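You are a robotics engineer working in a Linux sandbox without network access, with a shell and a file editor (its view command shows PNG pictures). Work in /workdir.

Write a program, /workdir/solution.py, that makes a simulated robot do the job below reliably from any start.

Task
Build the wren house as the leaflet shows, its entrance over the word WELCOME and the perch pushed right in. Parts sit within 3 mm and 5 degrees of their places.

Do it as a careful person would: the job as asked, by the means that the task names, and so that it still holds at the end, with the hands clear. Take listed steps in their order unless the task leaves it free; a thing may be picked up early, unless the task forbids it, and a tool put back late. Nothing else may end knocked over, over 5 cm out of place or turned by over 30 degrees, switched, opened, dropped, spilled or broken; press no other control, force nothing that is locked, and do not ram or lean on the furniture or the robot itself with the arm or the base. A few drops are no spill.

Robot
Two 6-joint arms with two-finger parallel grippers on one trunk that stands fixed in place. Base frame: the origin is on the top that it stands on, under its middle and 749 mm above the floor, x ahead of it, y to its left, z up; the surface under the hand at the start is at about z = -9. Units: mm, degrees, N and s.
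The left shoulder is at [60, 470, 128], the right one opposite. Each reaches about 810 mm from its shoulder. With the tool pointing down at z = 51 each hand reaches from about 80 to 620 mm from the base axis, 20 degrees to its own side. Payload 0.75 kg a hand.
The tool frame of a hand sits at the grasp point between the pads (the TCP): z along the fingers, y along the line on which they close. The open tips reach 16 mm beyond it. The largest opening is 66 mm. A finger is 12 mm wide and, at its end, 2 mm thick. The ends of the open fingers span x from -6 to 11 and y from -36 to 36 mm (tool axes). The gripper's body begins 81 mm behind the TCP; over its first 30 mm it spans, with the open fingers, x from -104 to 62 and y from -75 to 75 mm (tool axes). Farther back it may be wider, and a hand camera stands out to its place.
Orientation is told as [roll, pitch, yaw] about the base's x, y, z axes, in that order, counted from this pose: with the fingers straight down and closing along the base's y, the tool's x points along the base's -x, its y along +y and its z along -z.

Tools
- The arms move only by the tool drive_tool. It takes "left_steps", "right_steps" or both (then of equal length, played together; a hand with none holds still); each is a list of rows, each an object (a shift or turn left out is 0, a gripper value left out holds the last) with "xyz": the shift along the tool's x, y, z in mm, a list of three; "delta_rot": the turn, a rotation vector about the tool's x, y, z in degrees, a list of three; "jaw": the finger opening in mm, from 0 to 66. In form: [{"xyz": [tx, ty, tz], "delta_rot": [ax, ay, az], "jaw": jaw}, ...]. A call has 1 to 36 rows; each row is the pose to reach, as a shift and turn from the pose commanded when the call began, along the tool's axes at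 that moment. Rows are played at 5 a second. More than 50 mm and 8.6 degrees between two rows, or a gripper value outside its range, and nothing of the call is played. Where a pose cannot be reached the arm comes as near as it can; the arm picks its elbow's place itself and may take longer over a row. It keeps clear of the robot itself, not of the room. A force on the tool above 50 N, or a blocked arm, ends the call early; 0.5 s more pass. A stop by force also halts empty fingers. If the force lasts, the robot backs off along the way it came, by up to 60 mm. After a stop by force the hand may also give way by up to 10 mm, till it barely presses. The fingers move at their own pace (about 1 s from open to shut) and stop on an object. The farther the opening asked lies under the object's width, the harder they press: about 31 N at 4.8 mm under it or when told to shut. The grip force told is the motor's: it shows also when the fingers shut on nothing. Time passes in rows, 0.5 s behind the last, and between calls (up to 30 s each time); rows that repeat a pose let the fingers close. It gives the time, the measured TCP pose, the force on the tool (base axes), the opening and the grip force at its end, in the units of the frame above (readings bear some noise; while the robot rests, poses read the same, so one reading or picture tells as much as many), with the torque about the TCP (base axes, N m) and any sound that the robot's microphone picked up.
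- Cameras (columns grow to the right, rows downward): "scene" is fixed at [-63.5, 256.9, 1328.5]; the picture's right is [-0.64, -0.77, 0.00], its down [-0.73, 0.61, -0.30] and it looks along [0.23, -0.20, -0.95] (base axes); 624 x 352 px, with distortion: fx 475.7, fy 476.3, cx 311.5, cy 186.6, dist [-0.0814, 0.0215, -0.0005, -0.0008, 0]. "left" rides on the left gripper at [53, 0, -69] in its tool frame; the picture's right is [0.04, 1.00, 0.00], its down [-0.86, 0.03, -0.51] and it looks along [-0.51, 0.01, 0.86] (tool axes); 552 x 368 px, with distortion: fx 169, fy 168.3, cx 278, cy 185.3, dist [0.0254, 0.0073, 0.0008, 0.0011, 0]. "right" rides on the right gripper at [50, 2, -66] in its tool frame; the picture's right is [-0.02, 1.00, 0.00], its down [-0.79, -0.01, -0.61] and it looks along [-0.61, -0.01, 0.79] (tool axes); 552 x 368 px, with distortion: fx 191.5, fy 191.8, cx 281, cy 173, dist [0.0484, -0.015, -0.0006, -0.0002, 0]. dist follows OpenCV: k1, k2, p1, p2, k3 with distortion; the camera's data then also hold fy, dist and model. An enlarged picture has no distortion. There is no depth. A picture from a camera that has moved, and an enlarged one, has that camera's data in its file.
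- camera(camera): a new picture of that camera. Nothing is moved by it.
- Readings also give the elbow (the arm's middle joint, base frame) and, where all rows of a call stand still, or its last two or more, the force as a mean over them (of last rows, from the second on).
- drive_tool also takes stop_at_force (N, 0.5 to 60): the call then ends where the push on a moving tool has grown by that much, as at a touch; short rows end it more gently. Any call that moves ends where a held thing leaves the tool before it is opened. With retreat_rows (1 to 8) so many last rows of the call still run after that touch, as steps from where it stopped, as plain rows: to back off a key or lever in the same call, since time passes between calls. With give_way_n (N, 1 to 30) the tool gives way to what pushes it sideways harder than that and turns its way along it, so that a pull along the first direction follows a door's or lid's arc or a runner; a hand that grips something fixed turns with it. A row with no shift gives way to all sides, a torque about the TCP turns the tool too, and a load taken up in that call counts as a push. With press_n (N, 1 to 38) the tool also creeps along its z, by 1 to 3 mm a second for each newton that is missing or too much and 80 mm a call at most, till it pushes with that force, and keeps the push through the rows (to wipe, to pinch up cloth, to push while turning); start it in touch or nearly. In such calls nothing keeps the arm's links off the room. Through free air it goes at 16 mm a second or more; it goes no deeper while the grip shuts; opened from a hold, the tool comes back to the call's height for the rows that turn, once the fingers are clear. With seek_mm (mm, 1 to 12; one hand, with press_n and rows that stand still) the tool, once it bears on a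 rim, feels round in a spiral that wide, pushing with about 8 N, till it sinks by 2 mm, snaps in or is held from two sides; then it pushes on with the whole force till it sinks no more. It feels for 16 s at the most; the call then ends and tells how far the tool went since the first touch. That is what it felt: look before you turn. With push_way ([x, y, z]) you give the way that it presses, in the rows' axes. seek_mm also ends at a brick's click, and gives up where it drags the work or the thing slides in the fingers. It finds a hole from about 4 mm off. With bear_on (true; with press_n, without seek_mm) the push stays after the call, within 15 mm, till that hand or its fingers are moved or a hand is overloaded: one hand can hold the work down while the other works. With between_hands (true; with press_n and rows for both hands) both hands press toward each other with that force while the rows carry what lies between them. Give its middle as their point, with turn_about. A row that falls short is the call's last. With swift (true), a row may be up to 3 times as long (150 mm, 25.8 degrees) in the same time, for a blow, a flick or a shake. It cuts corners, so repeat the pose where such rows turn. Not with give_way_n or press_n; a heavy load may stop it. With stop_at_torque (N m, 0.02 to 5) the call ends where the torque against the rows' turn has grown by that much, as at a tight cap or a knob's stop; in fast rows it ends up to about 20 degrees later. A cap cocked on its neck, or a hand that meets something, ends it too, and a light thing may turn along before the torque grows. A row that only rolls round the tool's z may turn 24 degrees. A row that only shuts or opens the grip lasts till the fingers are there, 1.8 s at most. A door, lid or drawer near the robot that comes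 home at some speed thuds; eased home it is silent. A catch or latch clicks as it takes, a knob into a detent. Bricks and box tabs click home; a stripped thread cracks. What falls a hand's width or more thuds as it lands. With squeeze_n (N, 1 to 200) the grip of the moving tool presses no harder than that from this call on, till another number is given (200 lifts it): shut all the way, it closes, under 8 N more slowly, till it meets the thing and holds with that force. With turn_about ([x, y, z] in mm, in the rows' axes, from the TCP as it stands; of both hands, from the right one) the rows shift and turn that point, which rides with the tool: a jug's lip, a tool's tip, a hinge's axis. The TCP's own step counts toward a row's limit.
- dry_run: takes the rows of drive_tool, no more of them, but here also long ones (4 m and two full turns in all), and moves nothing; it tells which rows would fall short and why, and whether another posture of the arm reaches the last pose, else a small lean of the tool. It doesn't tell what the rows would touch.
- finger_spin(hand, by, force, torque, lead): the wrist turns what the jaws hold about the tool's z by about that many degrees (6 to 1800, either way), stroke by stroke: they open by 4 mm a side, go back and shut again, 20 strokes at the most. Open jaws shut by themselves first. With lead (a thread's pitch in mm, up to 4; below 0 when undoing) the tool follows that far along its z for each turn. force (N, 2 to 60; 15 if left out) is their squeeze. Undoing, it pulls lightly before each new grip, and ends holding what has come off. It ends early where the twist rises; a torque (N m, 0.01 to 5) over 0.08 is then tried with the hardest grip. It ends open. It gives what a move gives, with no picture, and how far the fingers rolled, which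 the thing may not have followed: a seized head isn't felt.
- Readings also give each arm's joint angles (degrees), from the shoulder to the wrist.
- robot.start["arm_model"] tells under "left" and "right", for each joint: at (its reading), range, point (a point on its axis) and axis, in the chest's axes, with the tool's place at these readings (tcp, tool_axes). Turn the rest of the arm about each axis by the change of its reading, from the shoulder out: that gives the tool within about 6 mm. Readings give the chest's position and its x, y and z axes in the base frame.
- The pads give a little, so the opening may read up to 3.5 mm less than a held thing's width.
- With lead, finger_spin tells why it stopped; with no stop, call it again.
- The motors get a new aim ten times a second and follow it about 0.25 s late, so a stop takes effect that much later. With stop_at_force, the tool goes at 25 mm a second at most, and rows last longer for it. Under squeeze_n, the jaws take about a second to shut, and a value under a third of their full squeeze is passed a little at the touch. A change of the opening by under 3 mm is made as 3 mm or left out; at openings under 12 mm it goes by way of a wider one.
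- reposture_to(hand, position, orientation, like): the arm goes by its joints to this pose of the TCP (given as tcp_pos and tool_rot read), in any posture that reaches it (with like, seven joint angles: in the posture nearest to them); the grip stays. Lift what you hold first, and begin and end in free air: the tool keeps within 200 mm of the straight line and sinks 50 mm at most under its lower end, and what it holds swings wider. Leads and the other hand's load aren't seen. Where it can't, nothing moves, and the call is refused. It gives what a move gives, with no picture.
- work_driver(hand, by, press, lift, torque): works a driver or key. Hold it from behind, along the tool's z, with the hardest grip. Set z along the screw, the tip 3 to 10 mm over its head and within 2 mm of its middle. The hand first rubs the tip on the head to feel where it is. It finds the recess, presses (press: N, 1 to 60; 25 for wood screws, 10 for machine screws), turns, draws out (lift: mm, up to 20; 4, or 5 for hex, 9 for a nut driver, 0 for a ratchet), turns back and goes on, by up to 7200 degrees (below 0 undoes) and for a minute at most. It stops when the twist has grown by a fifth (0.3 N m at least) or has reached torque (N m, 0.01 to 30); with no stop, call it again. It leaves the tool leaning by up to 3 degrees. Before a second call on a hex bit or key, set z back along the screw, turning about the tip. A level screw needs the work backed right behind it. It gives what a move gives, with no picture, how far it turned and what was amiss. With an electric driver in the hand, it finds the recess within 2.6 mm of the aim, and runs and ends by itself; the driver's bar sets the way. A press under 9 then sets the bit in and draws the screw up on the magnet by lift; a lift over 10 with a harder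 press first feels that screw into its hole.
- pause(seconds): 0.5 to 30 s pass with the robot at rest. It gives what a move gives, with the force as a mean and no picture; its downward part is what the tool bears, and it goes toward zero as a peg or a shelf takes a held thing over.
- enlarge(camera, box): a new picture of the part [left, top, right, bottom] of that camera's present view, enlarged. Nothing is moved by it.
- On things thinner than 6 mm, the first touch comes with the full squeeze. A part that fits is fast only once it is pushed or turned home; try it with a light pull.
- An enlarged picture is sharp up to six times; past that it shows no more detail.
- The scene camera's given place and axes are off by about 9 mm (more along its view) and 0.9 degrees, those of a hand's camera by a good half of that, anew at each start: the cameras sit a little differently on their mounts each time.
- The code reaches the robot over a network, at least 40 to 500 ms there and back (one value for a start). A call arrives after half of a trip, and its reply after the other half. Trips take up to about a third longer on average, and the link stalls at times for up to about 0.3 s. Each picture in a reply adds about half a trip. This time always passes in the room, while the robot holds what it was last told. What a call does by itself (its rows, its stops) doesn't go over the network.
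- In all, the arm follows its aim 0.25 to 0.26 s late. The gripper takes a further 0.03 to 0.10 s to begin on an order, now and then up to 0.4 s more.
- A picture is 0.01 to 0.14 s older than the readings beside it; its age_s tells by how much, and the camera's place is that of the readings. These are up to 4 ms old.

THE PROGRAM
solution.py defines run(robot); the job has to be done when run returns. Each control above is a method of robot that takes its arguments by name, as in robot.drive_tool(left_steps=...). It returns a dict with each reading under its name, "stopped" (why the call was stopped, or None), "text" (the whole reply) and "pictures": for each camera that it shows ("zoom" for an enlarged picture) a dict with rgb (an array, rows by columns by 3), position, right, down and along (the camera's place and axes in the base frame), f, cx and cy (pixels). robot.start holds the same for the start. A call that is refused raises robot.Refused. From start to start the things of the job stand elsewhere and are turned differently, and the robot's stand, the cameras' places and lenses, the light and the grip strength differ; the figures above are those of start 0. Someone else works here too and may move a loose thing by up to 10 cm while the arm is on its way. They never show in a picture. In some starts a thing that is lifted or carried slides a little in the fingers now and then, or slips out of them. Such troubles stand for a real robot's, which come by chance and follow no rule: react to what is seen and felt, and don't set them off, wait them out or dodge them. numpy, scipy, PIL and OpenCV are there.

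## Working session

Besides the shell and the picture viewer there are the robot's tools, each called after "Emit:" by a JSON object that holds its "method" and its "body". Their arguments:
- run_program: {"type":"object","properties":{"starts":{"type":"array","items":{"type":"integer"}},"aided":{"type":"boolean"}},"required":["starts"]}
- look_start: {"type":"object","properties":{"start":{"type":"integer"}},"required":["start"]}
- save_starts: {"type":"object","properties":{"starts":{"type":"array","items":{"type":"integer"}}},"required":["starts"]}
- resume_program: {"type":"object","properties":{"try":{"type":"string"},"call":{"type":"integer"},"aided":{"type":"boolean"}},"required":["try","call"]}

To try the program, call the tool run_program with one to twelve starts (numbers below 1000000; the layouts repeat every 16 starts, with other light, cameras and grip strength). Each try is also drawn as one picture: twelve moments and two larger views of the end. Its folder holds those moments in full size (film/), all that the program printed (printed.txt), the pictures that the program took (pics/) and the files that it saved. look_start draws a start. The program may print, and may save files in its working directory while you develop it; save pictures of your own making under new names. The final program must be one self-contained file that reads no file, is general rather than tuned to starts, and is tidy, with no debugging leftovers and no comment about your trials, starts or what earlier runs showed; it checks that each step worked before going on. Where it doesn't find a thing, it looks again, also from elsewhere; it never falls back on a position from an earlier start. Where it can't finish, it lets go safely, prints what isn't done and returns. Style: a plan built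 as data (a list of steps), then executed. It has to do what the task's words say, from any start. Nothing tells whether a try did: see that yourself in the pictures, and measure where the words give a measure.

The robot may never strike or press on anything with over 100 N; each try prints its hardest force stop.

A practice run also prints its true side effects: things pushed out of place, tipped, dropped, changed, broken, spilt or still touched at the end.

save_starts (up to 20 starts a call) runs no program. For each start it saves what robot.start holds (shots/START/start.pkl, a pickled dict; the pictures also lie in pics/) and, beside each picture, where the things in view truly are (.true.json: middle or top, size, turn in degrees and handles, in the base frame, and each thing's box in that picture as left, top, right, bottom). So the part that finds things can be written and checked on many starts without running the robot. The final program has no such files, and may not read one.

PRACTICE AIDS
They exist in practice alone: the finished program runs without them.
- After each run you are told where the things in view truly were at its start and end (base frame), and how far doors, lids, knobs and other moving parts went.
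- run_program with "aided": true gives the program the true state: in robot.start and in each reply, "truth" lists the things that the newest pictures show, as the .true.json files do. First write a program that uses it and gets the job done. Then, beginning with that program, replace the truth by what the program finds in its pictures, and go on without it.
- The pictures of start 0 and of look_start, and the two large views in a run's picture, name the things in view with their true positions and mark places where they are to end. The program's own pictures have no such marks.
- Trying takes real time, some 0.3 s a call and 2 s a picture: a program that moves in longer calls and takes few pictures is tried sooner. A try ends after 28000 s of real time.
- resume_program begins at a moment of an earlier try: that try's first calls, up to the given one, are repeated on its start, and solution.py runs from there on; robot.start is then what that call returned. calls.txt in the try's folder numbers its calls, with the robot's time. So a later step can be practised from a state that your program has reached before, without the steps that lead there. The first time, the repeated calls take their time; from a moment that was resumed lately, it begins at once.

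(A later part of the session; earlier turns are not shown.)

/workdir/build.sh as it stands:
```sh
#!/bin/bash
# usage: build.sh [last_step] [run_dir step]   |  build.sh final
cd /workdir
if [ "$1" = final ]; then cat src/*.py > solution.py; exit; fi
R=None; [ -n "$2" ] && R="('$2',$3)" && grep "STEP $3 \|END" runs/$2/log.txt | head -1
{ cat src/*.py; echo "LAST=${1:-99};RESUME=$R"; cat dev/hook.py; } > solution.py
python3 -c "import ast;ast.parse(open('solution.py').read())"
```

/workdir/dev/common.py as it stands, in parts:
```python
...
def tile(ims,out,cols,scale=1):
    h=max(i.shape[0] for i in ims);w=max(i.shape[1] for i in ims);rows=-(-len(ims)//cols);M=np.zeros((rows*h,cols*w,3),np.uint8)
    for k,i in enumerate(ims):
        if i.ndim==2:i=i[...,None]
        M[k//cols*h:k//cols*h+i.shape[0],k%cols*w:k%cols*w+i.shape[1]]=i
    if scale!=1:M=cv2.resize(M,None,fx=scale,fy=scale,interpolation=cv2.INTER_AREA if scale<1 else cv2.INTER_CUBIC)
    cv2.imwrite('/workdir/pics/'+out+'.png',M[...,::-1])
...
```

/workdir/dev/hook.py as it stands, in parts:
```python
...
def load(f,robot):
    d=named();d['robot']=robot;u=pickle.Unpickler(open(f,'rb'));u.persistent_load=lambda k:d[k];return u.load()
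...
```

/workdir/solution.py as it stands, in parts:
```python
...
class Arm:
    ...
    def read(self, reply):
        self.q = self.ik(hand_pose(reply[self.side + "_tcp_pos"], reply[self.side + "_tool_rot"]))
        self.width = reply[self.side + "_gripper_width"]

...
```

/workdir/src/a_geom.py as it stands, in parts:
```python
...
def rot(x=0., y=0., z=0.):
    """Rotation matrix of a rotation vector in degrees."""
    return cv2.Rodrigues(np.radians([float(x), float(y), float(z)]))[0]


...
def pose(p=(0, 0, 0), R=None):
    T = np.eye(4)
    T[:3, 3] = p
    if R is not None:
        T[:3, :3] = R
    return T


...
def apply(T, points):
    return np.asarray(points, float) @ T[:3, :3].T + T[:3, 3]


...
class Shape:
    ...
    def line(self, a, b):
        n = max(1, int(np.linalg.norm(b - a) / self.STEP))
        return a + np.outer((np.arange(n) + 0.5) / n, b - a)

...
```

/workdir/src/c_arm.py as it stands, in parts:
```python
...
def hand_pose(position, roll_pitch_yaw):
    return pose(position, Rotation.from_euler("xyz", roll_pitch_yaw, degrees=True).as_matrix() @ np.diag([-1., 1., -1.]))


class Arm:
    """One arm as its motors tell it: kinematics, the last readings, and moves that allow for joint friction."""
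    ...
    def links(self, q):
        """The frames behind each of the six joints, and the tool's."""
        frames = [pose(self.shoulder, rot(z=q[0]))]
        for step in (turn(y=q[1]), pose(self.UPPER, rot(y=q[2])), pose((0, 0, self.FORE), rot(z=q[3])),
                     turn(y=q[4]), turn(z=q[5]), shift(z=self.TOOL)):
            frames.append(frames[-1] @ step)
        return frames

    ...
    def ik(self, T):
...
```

Emit:
{"method": "run_program", "body": {"starts": [0,11,1,4]}}

```text
start 0: the program ran to its end; ended at 77 s after 59 calls; force stops 0; side effects: none; picture: runs/014_start0/film.png
truly, at the start (base frame, mm): wren house floor middle [334.0, -75.0, 7.0], turned -94.0 degrees; entrance gable middle [370.0, 228.0, 61.0], turned 87.0 degrees; plain gable middle [406.0, 223.0, 61.0], turned -96.0 degrees; side board middle [303.0, 295.0, 19.0], turned 87.0 degrees; side board middle [296.0, 167.0, 19.0], turned 87.0 degrees; side board middle [243.0, 298.0, 19.0], turned -93.0 degrees; side board middle [236.0, 170.0, 19.0], turned -93.0 degrees; roof slat middle [389.0, -192.0, 12.0], turned 88.0 degrees; roof slat middle [375.0, -273.0, 12.0], turned 88.0 degrees; roof slat middle [372.0, -334.0, 12.0], turned 88.0 degrees; roof slat middle [366.0, -417.0, 12.0], turned 70.0 degrees; ridge beam middle [200.0, -263.0, 20.0], turned 88.0 degrees; chimney pot middle [254.0, -260.0, 17.0], turned -41.0 degrees; perch middle [221.0, -359.0, 5.0], turned 104.0 degrees; roof rack middle [315.0, -301.0, -1.0], turned -92.0 degrees; wall rack middle [335.0, 229.0, 1.0], turned -93.0 degrees
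truly, at the end (base frame, mm): wren house floor middle [334.0, -75.0, 7.0], turned -94.0 degrees; entrance gable middle [370.0, 228.0, 61.0], turned 87.0 degrees; plain gable middle [406.0, 223.0, 61.0], turned -96.0 degrees; side board middle [303.0, 295.0, 19.0], turned 87.0 degrees; side board middle [296.0, 167.0, 19.0], turned 87.0 degrees; side board middle [243.0, 298.0, 19.0], turned -93.0 degrees; side board middle [236.0, 170.0, 19.0], turned -93.0 degrees; roof slat middle [389.0, -192.0, 12.0], turned 88.0 degrees; roof slat middle [375.0, -273.0, 12.0], turned 88.0 degrees; roof slat middle [372.0, -334.0, 12.0], turned 88.0 degrees; roof slat middle [366.0, -417.0, 12.0], turned 70.0 degrees; ridge beam middle [200.0, -263.0, 20.0], turned 88.0 degrees; chimney pot middle [254.0, -260.0, 17.0], turned -41.0 degrees; perch middle [221.0, -359.0, 5.0], turned 104.0 degrees; roof rack middle [315.0, -301.0, -1.0], turned -92.0 degrees; wall rack middle [335.0, 229.0, 1.0], turned -93.0 degrees
, in survey
    take_stock(world, pictures)
    ~~~~~~~~~~^^^^^^^^^^^^^^^^^
  File "solution.py", line 1049, in take_stock
    world.see(pictures)
    ~~~~~~~~~^^^^^^^^^^
  File "solution.py", line 1664, in see_saved
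    if Dev.save: dump((Dev.b,pictures,a,k,Dev.seat),f's{Dev.n+1:03d}.pkl')
                 ~~~~^^^^^^^^^^^^^^^^^^^^^^^^^^^^^^^^^^^^^^^^^^^^^^^^^^^^^
  File "solution.py", line 1631, in dump
    ids={id(v):k for k,v in named().items()};ids[id(b.world.robot)]='robot'
                                                    ^^^^^^^
AttributeError: 'tuple' object has no attribute 'world'

start 11: the program ran to its end; ended at 79 s after 59 calls; force stops 0; side effects: none; picture: runs/014_start11/film.png
truly, at the start (base frame, mm): wren house floor middle [353.0, 23.0, 12.0], turned -92.0 degrees; entrance gable middle [391.0, 300.0, 65.0], turned 89.0 degrees; plain gable middle [456.0, 299.0, 65.0], turned -91.0 degrees; side board middle [322.0, 365.0, 24.0], turned 89.0 degrees; side board middle [387.0, 189.0, 24.0], turned -10.0 degrees; side board middle [262.0, 366.0, 24.0], turned -91.0 degrees; side board middle [260.0, 238.0, 24.0], turned -91.0 degrees; roof slat middle [416.0, -151.0, 16.0], turned -84.0 degrees; roof slat middle [410.0, -216.0, 16.0], turned 89.0 degrees; roof slat middle [400.0, -273.0, 16.0], turned 93.0 degrees; roof slat middle [414.0, -345.0, 16.0], turned 94.0 degrees; ridge beam middle [227.0, -219.0, 24.0], turned 96.0 degrees; chimney pot middle [298.0, -202.0, 21.0], turned 119.0 degrees; perch middle [259.0, -330.0, 9.0], turned 81.0 degrees; roof rack middle [343.0, -245.0, 3.0], turned -91.0 degrees; wall rack middle [356.0, 300.0, 6.0], turned -91.0 degrees
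truly, at the end (base frame, mm): wren house floor middle [353.0, 23.0, 12.0], turned -92.0 degrees; entrance gable middle [391.0, 300.0, 65.0], turned 89.0 degrees; plain gable middle [456.0, 299.0, 65.0], turned -91.0 degrees; side board middle [322.0, 365.0, 24.0], turned 89.0 degrees; side board middle [387.0, 189.0, 24.0], turned -10.0 degrees; side board middle [262.0, 366.0, 24.0], turned -91.0 degrees; side board middle [260.0, 238.0, 24.0], turned -91.0 degrees; roof slat middle [416.0, -151.0, 16.0], turned -84.0 degrees; roof slat middle [410.0, -216.0, 16.0], turned 89.0 degrees; roof slat middle [400.0, -273.0, 16.0], turned 93.0 degrees; roof slat middle [414.0, -345.0, 16.0], turned 94.0 degrees; ridge beam middle [227.0, -219.0, 24.0], turned 96.0 degrees; chimney pot middle [298.0, -202.0, 21.0], turned 119.0 degrees; perch middle [259.0, -330.0, 9.0], turned 81.0 degrees; wall rack middle [356.0, 300.0, 6.0], turned -91.0 degrees; roof rack middle [343.0, -245.0, 3.0], turned -91.0 degrees
, in survey
    take_stock(world, pictures)
    ~~~~~~~~~~^^^^^^^^^^^^^^^^^
  File "solution.py", line 1049, in take_stock
    world.see(pictures)
    ~~~~~~~~~^^^^^^^^^^
  File "solution.py", line 1664, in see_saved
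    if Dev.save: dump((Dev.b,pictures,a,k,Dev.seat),f's{Dev.n+1:03d}.pkl')
                 ~~~~^^^^^^^^^^^^^^^^^^^^^^^^^^^^^^^^^^^^^^^^^^^^^^^^^^^^^
  File "solution.py", line 1631, in dump
    ids={id(v):k for k,v in named().items()};ids[id(b.world.robot)]='robot'
                                                    ^^^^^^^
AttributeError: 'tuple' object has no attribute 'world'

start 1: the program ran to its end; ended at 91 s after 59 calls; force stops 0; side effects: none; picture: runs/014_start1/film.png
truly, at the start (base frame, mm): wren house floor middle [368.0, -30.0, 12.0], turned -87.0 degrees; entrance gable middle [388.0, 279.0, 66.0], turned 90.0 degrees; plain gable middle [454.0, 280.0, 66.0], turned -90.0 degrees; side board middle [341.0, 259.0, 24.0], turned -83.0 degrees; side board middle [317.0, 214.0, 24.0], turned 90.0 degrees; side board middle [256.0, 344.0, 24.0], turned -90.0 degrees; side board middle [256.0, 214.0, 24.0], turned -90.0 degrees; roof slat middle [421.0, -142.0, 15.0], turned 93.0 degrees; roof slat middle [412.0, -231.0, 15.0], turned 94.0 degrees; roof slat middle [416.0, -296.0, 15.0], turned 93.0 degrees; roof slat middle [413.0, -361.0, 15.0], turned 88.0 degrees; ridge beam middle [241.0, -227.0, 24.0], turned 90.0 degrees; chimney pot middle [282.0, -265.0, 21.0], turned 73.0 degrees; perch middle [278.0, -328.0, 9.0], turned 100.0 degrees; roof rack middle [360.0, -261.0, 3.0], turned -90.0 degrees; wall rack middle [352.0, 279.0, 6.0], turned -90.0 degrees
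truly, at the end (base frame, mm): wren house floor middle [368.0, -30.0, 12.0], turned -87.0 degrees; entrance gable middle [388.0, 279.0, 66.0], turned 90.0 degrees; plain gable middle [454.0, 280.0, 66.0], turned -90.0 degrees; side board middle [341.0, 259.0, 24.0], turned -83.0 degrees; side board middle [317.0, 214.0, 24.0], turned 90.0 degrees; side board middle [256.0, 344.0, 24.0], turned -90.0 degrees; side board middle [256.0, 214.0, 24.0], turned -90.0 degrees; roof slat middle [421.0, -142.0, 15.0], turned 93.0 degrees; roof slat middle [412.0, -231.0, 15.0], turned 94.0 degrees; roof slat middle [416.0, -296.0, 15.0], turned 93.0 degrees; roof slat middle [413.0, -361.0, 15.0], turned 88.0 degrees; ridge beam middle [241.0, -227.0, 24.0], turned 90.0 degrees; chimney pot middle [282.0, -265.0, 21.0], turned 73.0 degrees; perch middle [278.0, -328.0, 9.0], turned 100.0 degrees; wall rack middle [352.0, 279.0, 6.0], turned -90.0 degrees; roof rack middle [360.0, -261.0, 3.0], turned -90.0 degrees
, in survey
    take_stock(world, pictures)
    ~~~~~~~~~~^^^^^^^^^^^^^^^^^
  File "solution.py", line 1049, in take_stock
    world.see(pictures)
    ~~~~~~~~~^^^^^^^^^^
  File "solution.py", line 1664, in see_saved
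    if Dev.save: dump((Dev.b,pictures,a,k,Dev.seat),f's{Dev.n+1:03d}.pkl')
                 ~~~~^^^^^^^^^^^^^^^^^^^^^^^^^^^^^^^^^^^^^^^^^^^^^^^^^^^^^
  File "solution.py", line 1631, in dump
    ids={id(v):k for k,v in named().items()};ids[id(b.world.robot)]='robot'
                                                    ^^^^^^^
AttributeError: 'tuple' object has no attribute 'world'

start 4: the program ran to its end; ended at 73 s after 59 calls; force stops 0; side effects: none; picture: runs/014_start4/film.png
truly, at the start (base frame, mm): wren house floor middle [405.0, 13.0, 7.0], turned -97.0 degrees; entrance gable middle [428.0, 275.0, 57.0], turned 83.0 degrees; plain gable middle [489.0, 268.0, 57.0], turned -97.0 degrees; side board middle [370.0, 342.0, 18.0], turned 83.0 degrees; side board middle [391.0, 270.0, 18.0], turned 93.0 degrees; side board middle [314.0, 349.0, 18.0], turned -97.0 degrees; side board middle [300.0, 230.0, 18.0], turned -97.0 degrees; roof slat middle [390.0, -182.0, 11.0], turned 85.0 degrees; roof slat middle [397.0, -238.0, 11.0], turned 83.0 degrees; roof slat middle [389.0, -298.0, 11.0], turned 83.0 degrees; roof slat middle [366.0, -364.0, 11.0], turned 75.0 degrees; ridge beam middle [228.0, -222.0, 19.0], turned 86.0 degrees; chimney pot middle [268.0, -261.0, 16.0], turned -17.0 degrees; perch middle [237.0, -335.0, 5.0], turned -97.0 degrees; roof rack middle [333.0, -260.0, -1.0], turned -97.0 degrees; wall rack middle [396.0, 279.0, 1.0], turned -97.0 degrees
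truly, at the end (base frame, mm): wren house floor middle [405.0, 13.0, 7.0], turned -97.0 degrees; entrance gable middle [428.0, 275.0, 57.0], turned 83.0 degrees; plain gable middle [489.0, 268.0, 57.0], turned -97.0 degrees; side board middle [370.0, 342.0, 18.0], turned 83.0 degrees; side board middle [391.0, 270.0, 18.0], turned 93.0 degrees; side board middle [314.0, 349.0, 18.0], turned -97.0 degrees; side board middle [300.0, 230.0, 18.0], turned -97.0 degrees; roof slat middle [390.0, -182.0, 11.0], turned 85.0 degrees; roof slat middle [397.0, -238.0, 11.0], turned 83.0 degrees; roof slat middle [389.0, -298.0, 11.0], turned 83.0 degrees; roof slat middle [366.0, -364.0, 11.0], turned 75.0 degrees; ridge beam middle [228.0, -222.0, 19.0], turned 86.0 degrees; chimney pot middle [268.0, -261.0, 16.0], turned -17.0 degrees; perch middle [237.0, -335.0, 5.0], turned -97.0 degrees; roof rack middle [333.0, -260.0, -1.0], turned -97.0 degrees; wall rack middle [396.0, 279.0, 1.0], turned -97.0 degrees
, in survey
    take_stock(world, pictures)
    ~~~~~~~~~~^^^^^^^^^^^^^^^^^
  File "solution.py", line 1049, in take_stock
    world.see(pictures)
    ~~~~~~~~~^^^^^^^^^^
  File "solution.py", line 1664, in see_saved
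    if Dev.save: dump((Dev.b,pictures,a,k,Dev.seat),f's{Dev.n+1:03d}.pkl')
                 ~~~~^^^^^^^^^^^^^^^^^^^^^^^^^^^^^^^^^^^^^^^^^^^^^^^^^^^^^
  File "solution.py", line 1631, in dump
    ids={id(v):k for k,v in named().items()};ids[id(b.world.robot)]='robot'
                                                    ^^^^^^^
AttributeError: 'tuple' object has no attribute 'world'
```

```bash
cd /workdir && sed -i 's/ids\[id(b.world.robot)\]/ids[id(Dev.b.world.robot)]/' dev/hook.py && ./build.sh && cat > dev/smoke.py <<'E'
# replays run 013_start11 (recorded with pictures) against solution.py until the calls diverge
import os;os.environ['OPENBLAS_NUM_THREADS']='1'
import pickle,sys,types
f=open('/workdir/runs/013_start11/rec.pkl','rb');os.makedirs('/tmp/smoke',exist_ok=True);os.chdir('/tmp/smoke')
class R:
    start=pickle.load(f)
    class Refused(Exception):pass
    def __getattr__(s,n):
        def c(**k):
            name,kw,r=pickle.load(f)
            if name!=n or kw.get('camera')!=k.get('camera'): print('diverged at',r.get('t'));sys.exit()
            return r
        return c
g={'__name__':'solution'};exec(compile(open('/workdir/solution.py').read(),'solution.py','exec'),g);g['run'](R())
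E
python3 dev/smoke.py; tail -4 /tmp/smoke/log.txt; ls -la /tmp/smoke | head -20
```

```text
diverged at None
0|0s STEP 0 find the parts real 0 cpu 0
59|79s see 1 
59|79s see 2 
59|79s STEP 1 lay the floor within reach of both hands real 29 cpu 29
total 25032
drwxr-xr-x 2 agent agent     4096 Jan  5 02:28 .
drwxrwxrwt 6 root  root      4096 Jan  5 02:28 ..
-rw-r--r-- 1 agent agent      138 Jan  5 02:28 log.txt
-rw-r--r-- 1 agent agent  1963328 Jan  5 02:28 rec.pkl
-rw-r--r-- 1 agent agent 10918631 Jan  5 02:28 s001.pkl
-rw-r--r-- 1 agent agent 10918499 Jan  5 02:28 s002.pkl
-rw-r--r-- 1 agent agent   621864 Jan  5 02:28 state0.pkl
-rw-r--r-- 1 agent agent  1188394 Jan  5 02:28 state1.pkl
```

Emit:
{"method": "run_program", "body": {"starts": [0,11,1,4]}}

```text
start 0: the program ran to its end; ended at 197 s after 128 calls; force stops 0; side effects: wren back is still touched; picture: runs/015_start0/film.png
truly, at the start (base frame, mm): wren house floor middle [334.0, -75.0, 7.0], turned -94.0 degrees; entrance gable middle [370.0, 228.0, 61.0], turned 87.0 degrees; plain gable middle [406.0, 223.0, 61.0], turned -96.0 degrees; side board middle [303.0, 295.0, 19.0], turned 87.0 degrees; side board middle [296.0, 167.0, 19.0], turned 87.0 degrees; side board middle [243.0, 298.0, 19.0], turned -93.0 degrees; side board middle [236.0, 170.0, 19.0], turned -93.0 degrees; roof slat middle [389.0, -192.0, 12.0], turned 88.0 degrees; roof slat middle [375.0, -273.0, 12.0], turned 88.0 degrees; roof slat middle [372.0, -334.0, 12.0], turned 88.0 degrees; roof slat middle [366.0, -417.0, 12.0], turned 70.0 degrees; ridge beam middle [200.0, -263.0, 20.0], turned 88.0 degrees; chimney pot middle [254.0, -260.0, 17.0], turned -41.0 degrees; perch middle [221.0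, -359.0, 5.0], turned 104.0 degrees; roof rack middle [315.0, -301.0, -1.0], turned -92.0 degrees; wall rack middle [335.0, 229.0, 1.0], turned -93.0 degrees
truly, at the end (base frame, mm): wren house floor middle [242.0, -13.0, 7.0], turned -1.0 degrees; entrance gable middle [370.0, 228.0, 61.0], turned 87.0 degrees; plain gable middle [402.0, 226.0, 100.0], turned -96.0 degrees; side board middle [303.0, 295.0, 19.0], turned 87.0 degrees; side board middle [296.0, 167.0, 19.0], turned 87.0 degrees; side board middle [243.0, 298.0, 19.0], turned -93.0 degrees; side board middle [236.0, 170.0, 19.0], turned -93.0 degrees; roof slat middle [389.0, -192.0, 12.0], turned 88.0 degrees; roof slat middle [375.0, -273.0, 12.0], turned 88.0 degrees; roof slat middle [372.0, -334.0, 12.0], turned 88.0 degrees; roof slat middle [366.0, -417.0, 12.0], turned 70.0 degrees; ridge beam middle [200.0, -263.0, 20.0], turned 88.0 degrees; chimney pot middle [254.0, -260.0, 17.0], turned -41.0 degrees; perch middle [221.0, -359.0, 5.0], turned 104.0 degrees; wall rack middle [335.0, 229.0, 1.0], turned -93.0 degrees; roof rack middle [315.0, -301.0, -1.0], turned -92.0 degrees
step 2 the left hand finds no free way

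start 11: the program ran to its end; ended at 531 s after 425 calls; force stops 0; side effects: wren side1 is still touched; picture: runs/015_start11/film.png
truly, at the start (base frame, mm): wren house floor middle [353.0, 23.0, 12.0], turned -92.0 degrees; entrance gable middle [391.0, 300.0, 65.0], turned 89.0 degrees; plain gable middle [456.0, 299.0, 65.0], turned -91.0 degrees; side board middle [322.0, 365.0, 24.0], turned 89.0 degrees; side board middle [387.0, 189.0, 24.0], turned -10.0 degrees; side board middle [262.0, 366.0, 24.0], turned -91.0 degrees; side board middle [260.0, 238.0, 24.0], turned -91.0 degrees; roof slat middle [416.0, -151.0, 16.0], turned -84.0 degrees; roof slat middle [410.0, -216.0, 16.0], turned 89.0 degrees; roof slat middle [400.0, -273.0, 16.0], turned 93.0 degrees; roof slat middle [414.0, -345.0, 16.0], turned 94.0 degrees; ridge beam middle [227.0, -219.0, 24.0], turned 96.0 degrees; chimney pot middle [298.0, -202.0, 21.0], turned 119.0 degrees; perch middle [259.0, -330.0, 9.0], turned 81.0 degrees; roof rack middle [343.0, -245.0, 3.0], turned -91.0 degrees; wall rack middle [356.0, 300.0, 6.0], turned -91.0 degrees
truly, at the end (base frame, mm): wren house floor middle [240.0, 11.0, 12.0], turned 1.0 degrees; entrance gable middle [241.0, -30.0, 75.0], turned 1.0 degrees; plain gable middle [240.0, 82.0, 75.0], turned -179.0 degrees; side board middle [318.0, 366.0, 24.0], turned 89.0 degrees; side board middle [380.0, 195.0, 63.0], turned -10.0 degrees; side board middle [257.0, 367.0, 24.0], turned -91.0 degrees; side board middle [256.0, 239.0, 24.0], turned -91.0 degrees; roof slat middle [416.0, -151.0, 16.0], turned -84.0 degrees; roof slat middle [410.0, -216.0, 16.0], turned 89.0 degrees; roof slat middle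 [400.0, -273.0, 16.0], turned 93.0 degrees; roof slat middle [414.0, -345.0, 16.0], turned 94.0 degrees; ridge beam middle [227.0, -219.0, 24.0], turned 96.0 degrees; chimney pot middle [298.0, -202.0, 21.0], turned 119.0 degrees; perch middle [259.0, -330.0, 9.0], turned 81.0 degrees; wall rack middle [352.0, 301.0, 6.0], turned -91.0 degrees; roof rack middle [343.0, -245.0, 3.0], turned -91.0 degrees
step 4 the left hand finds no free way

start 1: the program ran to its end; ended at 440 s after 292 calls; force stops 0; side effects: wren side3 is still touched; picture: runs/015_start1/film.png
truly, at the start (base frame, mm): wren house floor middle [368.0, -30.0, 12.0], turned -87.0 degrees; entrance gable middle [388.0, 279.0, 66.0], turned 90.0 degrees; plain gable middle [454.0, 280.0, 66.0], turned -90.0 degrees; side board middle [341.0, 259.0, 24.0], turned -83.0 degrees; side board middle [317.0, 214.0, 24.0], turned 90.0 degrees; side board middle [256.0, 344.0, 24.0], turned -90.0 degrees; side board middle [256.0, 214.0, 24.0], turned -90.0 degrees; roof slat middle [421.0, -142.0, 15.0], turned 93.0 degrees; roof slat middle [412.0, -231.0, 15.0], turned 94.0 degrees; roof slat middle [416.0, -296.0, 15.0], turned 93.0 degrees; roof slat middle [413.0, -361.0, 15.0], turned 88.0 degrees; ridge beam middle [241.0, -227.0, 24.0], turned 90.0 degrees; chimney pot middle [282.0, -265.0, 21.0], turned 73.0 degrees; perch middle [278.0, -328.0, 9.0], turned 100.0 degrees; roof rack middle [360.0, -261.0, 3.0], turned -90.0 degrees; wall rack middle [352.0, 279.0, 6.0], turned -90.0 degrees
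truly, at the end (base frame, mm): wren house floor middle [241.0, 10.0, 12.0], turned 0.0 degrees; entrance gable middle [241.0, -32.0, 76.0], turned 0.0 degrees; plain gable middle [241.0, 82.0, 76.0], turned 180.0 degrees; side board middle [335.0, 261.0, 24.0], turned -83.0 degrees; side board middle [311.0, 215.0, 24.0], turned 90.0 degrees; side board middle [249.0, 345.0, 24.0], turned -90.0 degrees; side board middle [250.0, 217.0, 66.0], turned -89.0 degrees; roof slat middle [421.0, -142.0, 15.0], turned 93.0 degrees; roof slat middle [412.0, -231.0, 15.0], turned 94.0 degrees; roof slat middle [416.0, -296.0, 15.0], turned 93.0 degrees; roof slat middle [413.0, -361.0, 15.0], turned 88.0 degrees; ridge beam middle [241.0, -227.0, 24.0], turned 90.0 degrees; chimney pot middle [282.0, -265.0, 21.0], turned 73.0 degrees; perch middle [278.0, -328.0, 9.0], turned 100.0 degrees; wall rack middle [346.0, 280.0, 6.0], turned -90.0 degrees; roof rack middle [360.0, -261.0, 3.0], turned -90.0 degrees
step 4 the left hand finds no free way

start 4: the program ran to its end; ended at 584 s after 518 calls; force stops 0; side effects: wren side2 is still touched; picture: runs/015_start4/film.png
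truly, at the start (base frame, mm): wren house floor middle [405.0, 13.0, 7.0], turned -97.0 degrees; entrance gable middle [428.0, 275.0, 57.0], turned 83.0 degrees; plain gable middle [489.0, 268.0, 57.0], turned -97.0 degrees; side board middle [370.0, 342.0, 18.0], turned 83.0 degrees; side board middle [391.0, 270.0, 18.0], turned 93.0 degrees; side board middle [314.0, 349.0, 18.0], turned -97.0 degrees; side board middle [300.0, 230.0, 18.0], turned -97.0 degrees; roof slat middle [390.0, -182.0, 11.0], turned 85.0 degrees; roof slat middle [397.0, -238.0, 11.0], turned 83.0 degrees; roof slat middle [389.0, -298.0, 11.0], turned 83.0 degrees; roof slat middle [366.0, -364.0, 11.0], turned 75.0 degrees; ridge beam middle [228.0, -222.0, 19.0], turned 86.0 degrees; chimney pot middle [268.0, -261.0, 16.0], turned -17.0 degrees; perch middle [237.0, -335.0, 5.0], turned -97.0 degrees; roof rack middle [333.0, -260.0, -1.0], turned -97.0 degrees; wall rack middle [396.0, 279.0, 1.0], turned -97.0 degrees
truly, at the end (base frame, mm): wren house floor middle [250.0, 5.0, 7.0], turned 3.0 degrees; entrance gable middle [252.0, -34.0, 66.0], turned 2.0 degrees; plain gable middle [193.0, 114.0, 15.0], turned -157.0 degrees; side board middle [360.0, 345.0, 18.0], turned 83.0 degrees; side board middle [381.0, 272.0, 18.0], turned 93.0 degrees; side board middle [302.0, 25.0, 114.0], turned -88.0 degrees; side board middle [290.0, 233.0, 18.0], turned -97.0 degrees; roof slat middle [390.0, -182.0, 11.0], turned 85.0 degrees; roof slat middle [397.0, -238.0, 11.0], turned 83.0 degrees; roof slat middle [389.0, -298.0, 11.0], turned 83.0 degrees; roof slat middle [366.0, -364.0, 11.0], turned 75.0 degrees; ridge beam middle [228.0, -222.0, 19.0], turned 86.0 degrees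; chimney pot middle [268.0, -261.0, 16.0], turned -17.0 degrees; perch middle [237.0, -335.0, 5.0], turned -97.0 degrees; roof rack middle [333.0, -260.0, -1.0], turned -97.0 degrees; wall rack middle [385.0, 282.0, 1.0], turned -97.0 degrees
step 4 the board won't go in
```

```bash
cd /workdir && cut -c1-170 runs/015_start4/log.txt | sed 's/@\[[^]]*\] lips/lips/' | head -60; tail -8 runs/015_start0/log.txt
```

```text
0|0s STEP 0 find the parts real 0 cpu 0
59|72s see 1 
59|72s see 2 
59|72s STEP 1 lay the floor within reach of both hands real 116 cpu 32
66|113s see 3 floor=0.88 @[399.7 14.6 9.2 -96.8]
72|120s see 4 floor=0.89 @[399.7 14.7 9.2 -96.9]
79|128s see 5 floor=0.82 @[400.2 15.4 9.2 -96.8]
81|131s grip 4.8
84|133s see 6 floor=0.84 @[397.3 10.6 30.8 -96.8]
87|138s see 7 floor=0.72 @[243.1 -4.4 33.2 -0.4]
95|147s see 8 floor=0.81 @[247. -2.6 8.8 -0.3]
95|147s STEP 2 plain gable onto the back pegs real 167 cpu 34
95|147s grasp left 1.0 jaw 35 tip [ 0.   0.  91.7] z [ 0.  0. -1.] q [-65.  19.  85.  -1.  74. 114.]
100|155s see 9 plain=0.93 @[482.1 270.1 0.1 -96.5]
109|165s see 10 plain=0.90 @[482.2 269.9 0.1 -96.5]
114|170s see 11 plain=0.89 @[482.1 269.9 0.1 -96.5]
121|178s grip 14.0
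126|188s see 12 floor=0.90 plain=0.87 lips [1.4 -0.4 24.4] [1.4 -0.7 24.6] ang [-0.3 -0.1 -0.3] d[0.2 0.3 0.4 -0.5 0.1 0.2]
135|196s see 13 floor=0.90 plain=0.91 lips [2.3 -2.9 21.4] [2.2 -2.7 21.8] ang [-0.5 -0.4 0.2] d[0.2 0.3 0.3 -0.4 0. 0.2]
141|201s see 14 floor=0.89 plain=0.89 lips [0.9 -0.9 16. ] [0.9 -1.1 16.1] ang [-0.3 -0.1 -0.2] d[0.2 0.3 0.4 -0.3 0.1 0.2]
155|214s see 15 floor=0.24 plain=0.87 lips [1.9 -4.3 5.8] [1.9 -4.2 6.1] ang [-0.5 -0.4 0.1] d[0.1 0.3 0.3 -0.5 -0. 0.2]
166|223s see 16 floor=0.46 plain=0.89 lips [0.7 -3. 1.2] [0.7 -3.1 1.2] ang [-0.3 0. -0.1] d[0.1 0.2 0.3 -0.3 0. 0.2]
173|228s see 17 floor=0.52 plain=0.89 lips [0.6 -3. 1.3] [0.6 -3.2 1.3] ang [-0.2 0. -0.2] d[0.1 0.2 0.3 -0.4 0.3 0.3]
175|228s see 18 floor=0.89 plain=0.89 lips [0.2 0.3 1.2] [0.2 0.1 1.2] ang [-0.1 -0. -0.2] d[0.2 0.2 0.3 -0.4 0.3 0.3]
175|228s enter True
178|231s see 19 floor=0.90 plain=0.89 lips [0.2 0.4 1.1] [0.2 0.1 1.1] ang [-0.1 -0.1 -0.3] d[0.2 0.1 0.3 0.1 0.3 0.5]
183|236s see 20 floor=0.93 plain=0.91 lips [0.3 0.7 1. ] [0.3 0.5 1.1] ang [-0.2 -0.1 -0.2] d[0.3 0.6 1. -0.2 -0.1 -0.2]
183|236s STEP 3 entrance gable onto the pegs over WELCOME real 266 cpu 38
183|236s grasp left 1.0 jaw 35 tip [ 0.   0.  91.7] z [ 0.  0. -1.] q [-69.  40.  50.  -1.  88. -70.]
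189|250s see 21 entra=0.93 @[418.7 277.7 0.3 83.6]
197|259s see 22 entra=0.89 @[418.8 277.7 0.2 83.5]
201|263s see 23 entra=0.89 @[418.7 277.8 0.2 83.6]
203|266s grip 14.0
208|274s see 24 floor=0.86 entra=0.94 lips [-2.7 2.8 18.8] [-2.7 2.8 18.5] ang [1.5 0.3 -0. ] d[0.3 0.1 0.4 0.1 0.1 -0.1]
217|283s see 25 floor=0.85 entra=0.93 lips [-1.7 3.3 15.3] [-1.7 2.7 14.9] ang [1.1 0.3 -0.5] d[0.3 0.1 0.5 -0. 0. -0.1]
226|291s see 26 floor=0.52 entra=0.93 lips [1.1 -1.6 13.1] [1.1 -1.6 13.2] ang [0. -0.1 0. ] d[0.4 0.2 0.2 -0.1 -0. -0.1]
235|299s see 27 floor=0.48 entra=0.92 lips [-0.2 1.4 0.2] [-0.2 1.3 0.1] ang [0.8 0.2 -0.1] d[0.4 0.2 -0.2 -0.1 -0.2 -0. ]
244|306s see 28 floor=0.60 entra=0.92 lips [-0.6 2.5 0.4] [-0.6 2.4 0.3] ang [0.9 0.1 -0.1] d[0.4 0.2 -0.4 -0.3 -0.2 0.1]
251|312s see 29 floor=0.64 entra=0.88 lips [-0.4 1.2 0.6] [-0.4 1.3 0.5] ang [0.9 0.1 0.1] d[0.4 0.2 -0.4 -0.3 -0.3 0.1]
251|312s enter True
254|314s see 30 floor=0.72 entra=0.88 lips [-0.4 0.9 0.7] [-0.4 0.9 0.6] ang [0.3 0.1 0.1] d[0.4 0.3 -0.4 -0.7 -0.3 0.1]
259|319s see 31 floor=0.65 entra=0.92 lips [-0.4 0.3 0.6] [-0.4 0.4 0.5] ang [0.3 0.1 0. ] d[-0.4 0.3 0.5 0.3 0.1 0. ]
259|319s STEP 4 first lower side board real 364 cpu 42
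259|319s grasp left 8.0 jaw 29 tip [16.8  0.  24.3] z [ 0.  0. -1.] q [ -61.   32.   78.   -1.   68. -151.]
264|328s see 32 board=0.93 @[300.1 352. -0.5 83.3]
273|338s see 33 board=0.97 @[300.2 351.7 -0.5 83.3]
278|343s see 34 board=0.93 @[300.4 351.1 -0.4 83.3]
280|346s grip 8.0
285|355s see 35 floor=0.96 board=0.89 lips [-1.5 -1. 104.5] [-1.5 -1.9 103.2] ang [0.7 0.8 -0.5] d[0.3 -0. -0.4 0.8 -0.1 0.2]
291|360s see 36 floor=0.96 board=0.91 lips [-0.1 1.3 96.9] [-0.1 1.1 97.1] ang [-0.2 -0.1 -0.1] d[0.2 0. -0.4 0.7 -0. 0.2]
300|369s see 37 floor=0.97 board=0.91 lips [-0.4 1.5 91.6] [-0.4 1.5 91.5] ang [0.1 0.1 -0. ] d[0.2 0. -0.4 0.6 -0.2 0.2]
314|382s see 38 floor=0.96 board=0.88 lips [-0.1 3. 85.9] [-0.1 2.8 88.3] ang [-2.1 -1.4 -0.1] d[0.2 0. -0.5 0.6 -0.3 0.4]
328|394s see 39 floor=0.73 board=0.90 lips [-0.6 0.5 78.3] [-0.7 0.3 80.9] ang [-4.5 -1.6 -0.2] d[0.2 -0. -0.6 0.5 -1.2 0.5]
342|407s see 40 floor=0.68 board=0.89 lips [-0.8 -0.1 69.2] [-0.8 0.1 70.6] ang [-3.3 -0.9 0.1] d[0.1 -0. -0.7 0.5 -1.3 0.3]
344|407s see 41 floor=0.69 board=0.90 lips [-0.8 -0.1 69.2] [-0.8 0.1 70.6] ang [-2.9 -0.8 0.1] d[0.1 -0.1 -0.8 0.8 -1.3 0.3]
344|407s enter True
355|417s see 42 floor=0.63 board=0.87 lips [-0.6 -0.4 67. ] [-0.6 -0.2 67.3] ang [-2.3 -0.2 0.1] d[0. -0.1 -0.8 1.2 -1.5 0.3]
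363|423s see 43 floor=0.68 board=0.90 lips [-0.8 -0.1 65.8] [-0.8 0. 66. ] ang [-1.9 -0.1 0. ] d[-0. -0.2 -0.8 1.7 -1.4 0.2]
363|423s enter True
366|428s see 44 floor=0.92 board=0.85 lips [1.1 -0. 1.6] [1.1 0.1 1.7] ang [-0.2 -0.1 0.1] d[0. -0. -1.2 1.4 -1.3 0.3]
100|158s see 8 floor=0.85 @[247. -13.6 6.9 -1. ]
100|158s STEP 2 plain gable onto the back pegs real 182 cpu 34
100|158s grasp left 2.9 jaw 23 tip [ 0.   0.  98.6] z [ 0.  0. -1.] q [-64.  19.  84.  -3.  78. 114.]
105|167s see 9 plain=0.87 @[411.4 223.5 -2.4 -96.2]
110|173s see 10 plain=0.88 @[411.2 223.4 -2.4 -96.2]
118|182s see 11 plain=0.84 @[411.1 223.3 -2.4 -96.2]
126|191s grip 15.2
128|197s TROUBLE the left hand finds no free way
```

```bash
cd /workdir && cat > dev/servo.py <<'E'
from common import *
def moves(run):
    f=open(f'/workdir/runs/{run}/rec.pkl','rb');start=pickle.load(f);R=types.SimpleNamespace(start=start)
    arms={s:Arm(R,s) for s in('left','right')};aim={s:None for s in arms};out=[];n=0;t=0
    while 1:
        try: name,kw,r=pickle.load(f)
        except EOFError: break
        n+=1
        if name=='reposture_to':
            s=kw['hand'];aim[s]=hand_pose(kw['position'],kw['orientation']);arms[s].read(r)
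        if name=='drive_tool':
            for s,a in arms.items():
                q0=a.q;a.read(r)
                if s+'_steps' in kw and aim[s] is not None:
                    Ts=[aim[s]]+[aim[s]@pose(x['xyz'],rot(*x['delta_rot'])) for x in kw[s+'_steps']];aim[s]=Ts[-1]
                    out.append(dict(n=n,side=s,q0=q0,q=a.q,aims=np.array([a.ik(T) for T in Ts]),t=r['t'],dt=r['t']-t,w=a.width,F=np.array(r[s+'_force']),arm=a))
        t=r.get('t',t)
    return out
if __name__=='__main__':
    np.set_printoptions(formatter={'float':lambda x:f'{x:5.2f}'})
    for m in moves(sys.argv[1]):
        if int(sys.argv[2])<=m['n']<=int(sys.argv[3]): print(m['n'],m['side'][0],len(m['aims'])-1,'aim-q0',m['aims'][-1]-m['q0'],'dq',m['q']-m['q0'],'aim-q',m['aims'][-1]-m['q'])
E
cd dev && python3 servo.py 015_start4 101 166
```

```text
101 l 3 aim-q0 [ 0.01 -2.21 -0.05 -0.01 -0.24  0.03] dq [ 0.01  0.00 -0.01 -0.03  0.10  0.01] aim-q [ 0.00 -2.21 -0.04  0.02 -0.33  0.02]
102 l 8 aim-q0 [ 0.18  0.97  5.03 -0.50 -5.38  0.45] dq [-0.02  1.34  4.93 -0.24 -5.07  0.10] aim-q [ 0.20 -0.37  0.10 -0.27 -0.30  0.35]
103 l 2 aim-q0 [ 0.23 -1.75 -0.70 -0.00  0.00 -0.00] dq [ 0.01  0.01  0.08 -0.00 -0.09  0.01] aim-q [ 0.22 -1.76 -0.78  0.00  0.09 -0.01]
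104 l 2 aim-q0 [ 0.34 -2.50 -1.20 -0.00  0.00 -0.00] dq [ 0.11 -0.37 -0.50 -0.01  0.02 -0.10] aim-q [ 0.23 -2.13 -0.70  0.01 -0.02  0.10]
105 l 2 aim-q0 [-0.00 -2.49 -0.00 -0.00  0.00 -0.00] dq [-0.01 -0.48 -0.14 -0.01  0.08 -0.02] aim-q [ 0.01 -2.01  0.14  0.01 -0.08  0.02]
106 l 2 aim-q0 [-0.00  0.33  0.57 -0.00  0.00 -0.00] dq [ 0.00  0.73  0.45 -0.00 -0.01  0.03] aim-q [-0.00 -0.40  0.12  0.00  0.01 -0.03]
107 l 2 aim-q0 [-0.00 -1.63 -0.60 -0.00  0.00 -0.00] dq [ 0.01 -0.05  0.10 -0.00 -0.05  0.01] aim-q [-0.01 -1.58 -0.70  0.00  0.05 -0.01]
108 l 2 aim-q0 [-0.00 -2.14 -1.04 -0.00  0.00 -0.00] dq [-0.01 -0.43 -0.15  0.05 -0.15 -0.03] aim-q [ 0.01 -1.72 -0.89 -0.05  0.15  0.03]
110 l 7 aim-q0 [ 0.05  1.28  3.47 -0.22 -4.38  0.39] dq [-0.00  1.56  3.36 -0.17 -4.23  0.02] aim-q [ 0.05 -0.28  0.11 -0.06 -0.15  0.38]
111 l 2 aim-q0 [-0.00 -1.66 -0.69 -0.00  0.40 -0.00] dq [ 0.03  0.00 -0.32 -0.04  0.73  0.03] aim-q [-0.03 -1.66 -0.37  0.04 -0.33 -0.03]
112 l 2 aim-q0 [-0.00 -2.30 -0.00  0.27 -0.82 -0.00] dq [-0.04 -0.01 -0.12  0.24 -0.21  0.00] aim-q [ 0.04 -2.29  0.12  0.03 -0.61 -0.00]
113 l 2 aim-q0 [-0.00 -2.92  0.47 -0.30 -0.98 -0.00] dq [ 0.02 -0.72  0.20 -0.23 -0.63 -0.04] aim-q [-0.02 -2.19  0.26 -0.07 -0.35  0.04]
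115 l 2 aim-q0 [-0.04  0.29 -0.44  0.25  0.53 -0.02] dq [ 0.00  0.69  0.07  0.09  0.45 -0.00] aim-q [-0.05 -0.40 -0.50  0.16  0.08 -0.01]
116 l 2 aim-q0 [-0.00 -1.64 -0.64 -0.00 -0.41 -0.00] dq [-0.04  0.06 -0.10  0.05 -0.37 -0.05] aim-q [ 0.04 -1.70 -0.55 -0.05 -0.04  0.05]
117 l 2 aim-q0 [-0.00 -2.38 -0.59 -0.00  0.46 -0.00] dq [-0.00 -0.48  0.14  0.00  0.35 -0.01] aim-q [ 0.00 -1.90 -0.73 -0.00  0.11  0.01]
118 l 2 aim-q0 [-0.00 -2.10 -0.91 -0.00 -0.38 -0.00] dq [ 0.01 -0.15 -0.09  0.08 -0.27  0.08] aim-q [-0.01 -1.95 -0.82 -0.08 -0.12 -0.08]
119 l 2 aim-q0 [-0.00 -1.99 -0.91 -0.29  0.37 -0.00] dq [ 0.04 -0.19  0.09 -0.06 -0.03  0.05] aim-q [-0.04 -1.80 -1.01 -0.23  0.41 -0.05]
120 l 2 aim-q0 [-0.00 -0.40 -0.00 -0.00  0.00 -0.00] dq [ 0.00  0.09  0.04  0.06  0.01 -0.01] aim-q [-0.00 -0.49 -0.04 -0.06 -0.01  0.01]
121 l 5 aim-q0 [-0.00 -0.49 -0.04 -0.06 -0.01  0.01] dq [-0.02 -0.04  0.07 -0.09 -0.06 -0.10] aim-q [ 0.02 -0.44 -0.11  0.03  0.06  0.11]
122 l 8 aim-q0 [ 0.00 -2.73 -6.67  0.00  8.11 -0.02] dq [ 0.06 -0.65 -5.88  0.04  7.93  0.05] aim-q [-0.06 -2.08 -0.79 -0.04  0.18 -0.07]
123 r 10 aim-q0 [-24.29 -5.65 20.55 58.91 -6.93 -71.15] dq [-24.16 -3.84 20.44 58.29 -6.91 -70.80] aim-q [-0.13 -1.82  0.11  0.61 -0.02 -0.34]
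124 l 18 aim-q0 [-39.68 -5.77  8.64 -0.15 -4.42 44.47] dq [-39.78 -5.44  8.69  0.01 -4.46 44.47] aim-q [ 0.10 -0.33 -0.06 -0.16  0.04  0.00]
127 l 3 aim-q0 [ 0.22 -0.59  0.86  0.03 -0.89 -0.48] dq [ 0.01  0.18  0.49  0.03 -0.35 -0.19] aim-q [ 0.21 -0.76  0.37 -0.00 -0.54 -0.29]
128 l 2 aim-q0 [ 0.19 -1.17 -0.43 -0.00 -0.48  0.00] dq [-0.02 -0.01 -0.01  0.16 -0.39 -0.25] aim-q [ 0.22 -1.16 -0.42 -0.16 -0.09  0.25]
129 l 2 aim-q0 [ 0.33 -1.31 -0.48 -0.35  0.40  0.00] dq [ 0.03 -0.00  0.00 -0.00 -0.00  0.03] aim-q [ 0.31 -1.31 -0.48 -0.35  0.40 -0.03]
130 l 2 aim-q0 [ 0.39 -1.45 -0.54 -0.53  0.55  0.00] dq [ 0.07  0.01 -0.04 -0.24  0.24  0.01] aim-q [ 0.32 -1.46 -0.51 -0.29  0.32 -0.01]
131 l 2 aim-q0 [-0.00 -1.62 -0.00 -0.00 -0.33  0.00] dq [ 0.24  0.01  0.18 -0.27 -0.29 -0.00] aim-q [-0.24 -1.63 -0.18  0.27 -0.04  0.00]
132 l 2 aim-q0 [-0.32 -1.80 -0.56  0.49  0.46  0.00] dq [-0.16 -0.10  0.03  0.40  0.22 -0.04] aim-q [-0.16 -1.70 -0.59  0.08  0.23  0.04]
133 l 2 aim-q0 [-0.23 -1.76 -0.83 -0.24  0.00  0.00] dq [-0.06 -0.07 -0.05 -0.19  0.20  0.07] aim-q [-0.17 -1.69 -0.78 -0.06 -0.20 -0.07]
136 l 8 aim-q0 [ 0.01  0.61  1.11  0.32 -1.71  0.35] dq [-0.03  0.23  1.10  0.09 -1.58  0.37] aim-q [ 0.04  0.38  0.01  0.22 -0.12 -0.02]
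137 l 2 aim-q0 [ 0.00 -0.40 -0.79 -0.00  0.43  0.00] dq [-0.02  0.07 -0.15  0.03  0.62 -0.03] aim-q [ 0.02 -0.47 -0.64 -0.03 -0.19  0.03]
138 l 2 aim-q0 [ 0.00 -0.40 -0.93 -0.00 -0.68  0.00] dq [ 0.01  0.03 -0.02 -0.02 -0.77  0.02] aim-q [-0.01 -0.43 -0.91  0.02  0.09 -0.02]
139 l 2 aim-q0 [-0.00 -1.09 -1.18 -0.00  0.59  0.00] dq [ 0.03 -0.01 -0.30 -0.05  0.44  0.04] aim-q [-0.03 -1.08 -0.88  0.05  0.14 -0.04]
142 l 2 aim-q0 [-0.06 -0.40 -0.02  0.27 -0.47 -0.07] dq [-0.06  0.00  0.39  0.29 -0.74 -0.11] aim-q [-0.00 -0.40 -0.41 -0.02  0.27  0.04]
143 l 2 aim-q0 [ 0.00 -0.40 -0.00 -0.35  0.37  0.00] dq [ 0.06  0.04  0.10 -0.41 -0.07 -0.05] aim-q [-0.06 -0.44 -0.10  0.07  0.43  0.05]
144 l 2 aim-q0 [ 0.00 -0.40 -0.00  0.30  0.52  0.00] dq [ 0.00  0.00  0.00  0.00  0.00  0.00] aim-q [ 0.00 -0.40 -0.00  0.30  0.52  0.00]
145 l 2 aim-q0 [ 0.00 -0.40 -0.00  0.44  0.62  0.00] dq [-0.07  0.02 -0.04  0.14  0.06 -0.20] aim-q [ 0.07 -0.42  0.04  0.30  0.55  0.20]
146 l 2 aim-q0 [-0.00 -0.40 -0.00  0.40  0.62  0.00] dq [-0.03 -0.01  0.07  0.18  0.08 -0.07] aim-q [ 0.03 -0.39 -0.07  0.22  0.54  0.07]
147 l 2 aim-q0 [-0.00 -0.40 -0.00 -0.20 -0.33  0.00] dq [ 0.03 -0.06  0.11 -0.00 -0.05  0.03] aim-q [-0.03 -0.34 -0.11 -0.20 -0.28 -0.03]
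148 l 2 aim-q0 [-0.00 -0.40 -0.00 -0.28 -0.41  0.00] dq [ 0.05  0.05 -0.08 -0.10  0.07  0.17] aim-q [-0.05 -0.45  0.08 -0.18 -0.48 -0.17]
149 l 2 aim-q0 [-0.00 -0.40 -0.00 -0.24 -0.61  0.00] dq [-0.00  0.01  0.44 -0.08 -0.63 -0.08] aim-q [ 0.00 -0.41 -0.44 -0.16  0.02  0.08]
150 l 2 aim-q0 [-0.00 -0.40 -0.00  0.19  0.32  0.00] dq [-0.01 -0.07  0.30  0.08 -0.05 -0.02] aim-q [ 0.01 -0.33 -0.30  0.11  0.37  0.02]
151 l 2 aim-q0 [-0.00 -0.40 -0.00 -0.20 -0.42  0.00] dq [ 0.04  0.10 -0.09 -0.09  0.03  0.06] aim-q [-0.04 -0.50  0.09 -0.11 -0.45 -0.06]
152 l 2 aim-q0 [-0.00 -0.40 -0.00 -0.00 -0.56  0.00] dq [-0.00 -0.08  0.32  0.10 -0.51 -0.02] aim-q [ 0.00 -0.32 -0.32 -0.10 -0.06  0.02]
153 l 2 aim-q0 [-0.00 -0.40 -0.00 -0.26  0.32  0.00] dq [ 0.03 -0.02  0.45 -0.12  0.28  0.06] aim-q [-0.03 -0.38 -0.45 -0.14  0.04 -0.06]
156 l 2 aim-q0 [-0.01 -0.35 -0.06 -0.04 -0.62 -0.04] dq [ 0.01  0.12  0.11 -0.09 -0.42  0.04] aim-q [-0.02 -0.47 -0.17  0.04 -0.20 -0.08]
157 l 2 aim-q0 [-0.00 -0.40 -0.00 -0.00 -0.33  0.00] dq [ 0.04 -0.04  0.44 -0.04 -0.49 -0.04] aim-q [-0.04 -0.36 -0.44  0.04  0.15  0.04]
158 l 2 aim-q0 [-0.00 -0.40 -0.00 -0.00  0.08  0.00] dq [-0.01 -0.02  0.29  0.04 -0.17  0.08] aim-q [ 0.01 -0.38 -0.29 -0.04  0.25 -0.08]
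159 l 2 aim-q0 [-0.00 -0.40 -0.00 -0.00  0.07 -0.00] dq [-0.08 -0.02  0.09  0.10 -0.11 -0.20] aim-q [ 0.08 -0.38 -0.09 -0.10  0.18  0.20]
160 l 2 aim-q0 [-0.00 -0.40 -0.00 -0.00  0.02 -0.00] dq [-0.01  0.02 -0.03  0.00  0.01 -0.01] aim-q [ 0.01 -0.42  0.03 -0.00  0.01  0.01]
161 l 2 aim-q0 [-0.00 -0.40 -0.00 -0.00 -0.14  0.00] dq [ 0.00  0.00  0.00  0.00  0.00  0.00] aim-q [-0.00 -0.40 -0.00 -0.00 -0.14  0.00]
162 l 2 aim-q0 [-0.00 -0.40 -0.00 -0.00 -0.28  0.00] dq [ 0.00  0.00  0.00  0.00  0.00  0.00] aim-q [-0.00 -0.40 -0.00 -0.00 -0.28  0.00]
163 l 2 aim-q0 [-0.00 -0.40 -0.00 -0.00 -0.43  0.00] dq [ 0.00  0.00  0.00  0.00  0.00  0.00] aim-q [-0.00 -0.40 -0.00 -0.00 -0.43  0.00]
164 l 2 aim-q0 [-0.00 -0.40 -0.00 -0.00 -0.57  0.00] dq [-0.03  0.04 -0.04  0.05 -0.13  0.06] aim-q [ 0.03 -0.44  0.04 -0.05 -0.44 -0.06]
```

```bash
cd /workdir/dev && cat > t_servo.py <<'E'
from servo import *
runs=sys.argv[1:]
ims=[]
def lever(a,q):
    L=a.links(q);pts=[(0.9,apply(L[1],(30,0,200))),(0.8,apply(L[2],(0,0,170))),(1.0,apply(L[5],(0,0,80)))]
    out=[]
    for j,k in enumerate((2,1,1,2,1,2)):
        out.append(sum(m*np.cross(L[j][:3,k],p-L[j][:3,3])[2] for i,(m,p) in zip((1,2,5),pts) if i>=j)*-9.81e-3)
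    return np.array(out)
for run in runs:
    M=moves(run)
    for j in range(6):
        im=np.full((200,260,3),255,np.uint8);sy=35 if j==1 else 70
        X=lambda t:int(130+t*[1,25,55,120,120,1][j]-[0,130,130,0,0,0][j])
        for y in np.arange(-3,3.1,.5): cv2.line(im,(0,int(100-y*sy)),(255,int(100-y*sy)),(0,0,0) if y==0 else (215,)*3)
        for m in M:
            d=(m['q']-m['q0'])[j];last=(m['aims'][-1]-m['aims'][-2])[j]
            if abs(d)>.25 and d*last>0:
                x=X(lever(m['arm'],m['q'])[j]) if j not in(0,5) else int(40+50*np.log10(abs(d)*3))
                col=[(255,0,0),(0,0,255),(255,160,0),(0,190,190)][int(d<0)+2*(m['side']=='right')]
                cv2.circle(im,(x,int(100-(m['aims'][-1]-m['q'])[j]*sy)),2 if len(m['aims'])>3 else 1,col,-1)
        cv2.putText(im,f'{run[4:]} J{j+1}',(2,12),0,.4,(0,0,0));ims.append(im)
tile(ims,'a',6)
E
python3 t_servo.py 013_start11 015_start11 015_start4 015_start1 015_start0
```

```text
(no output)
```

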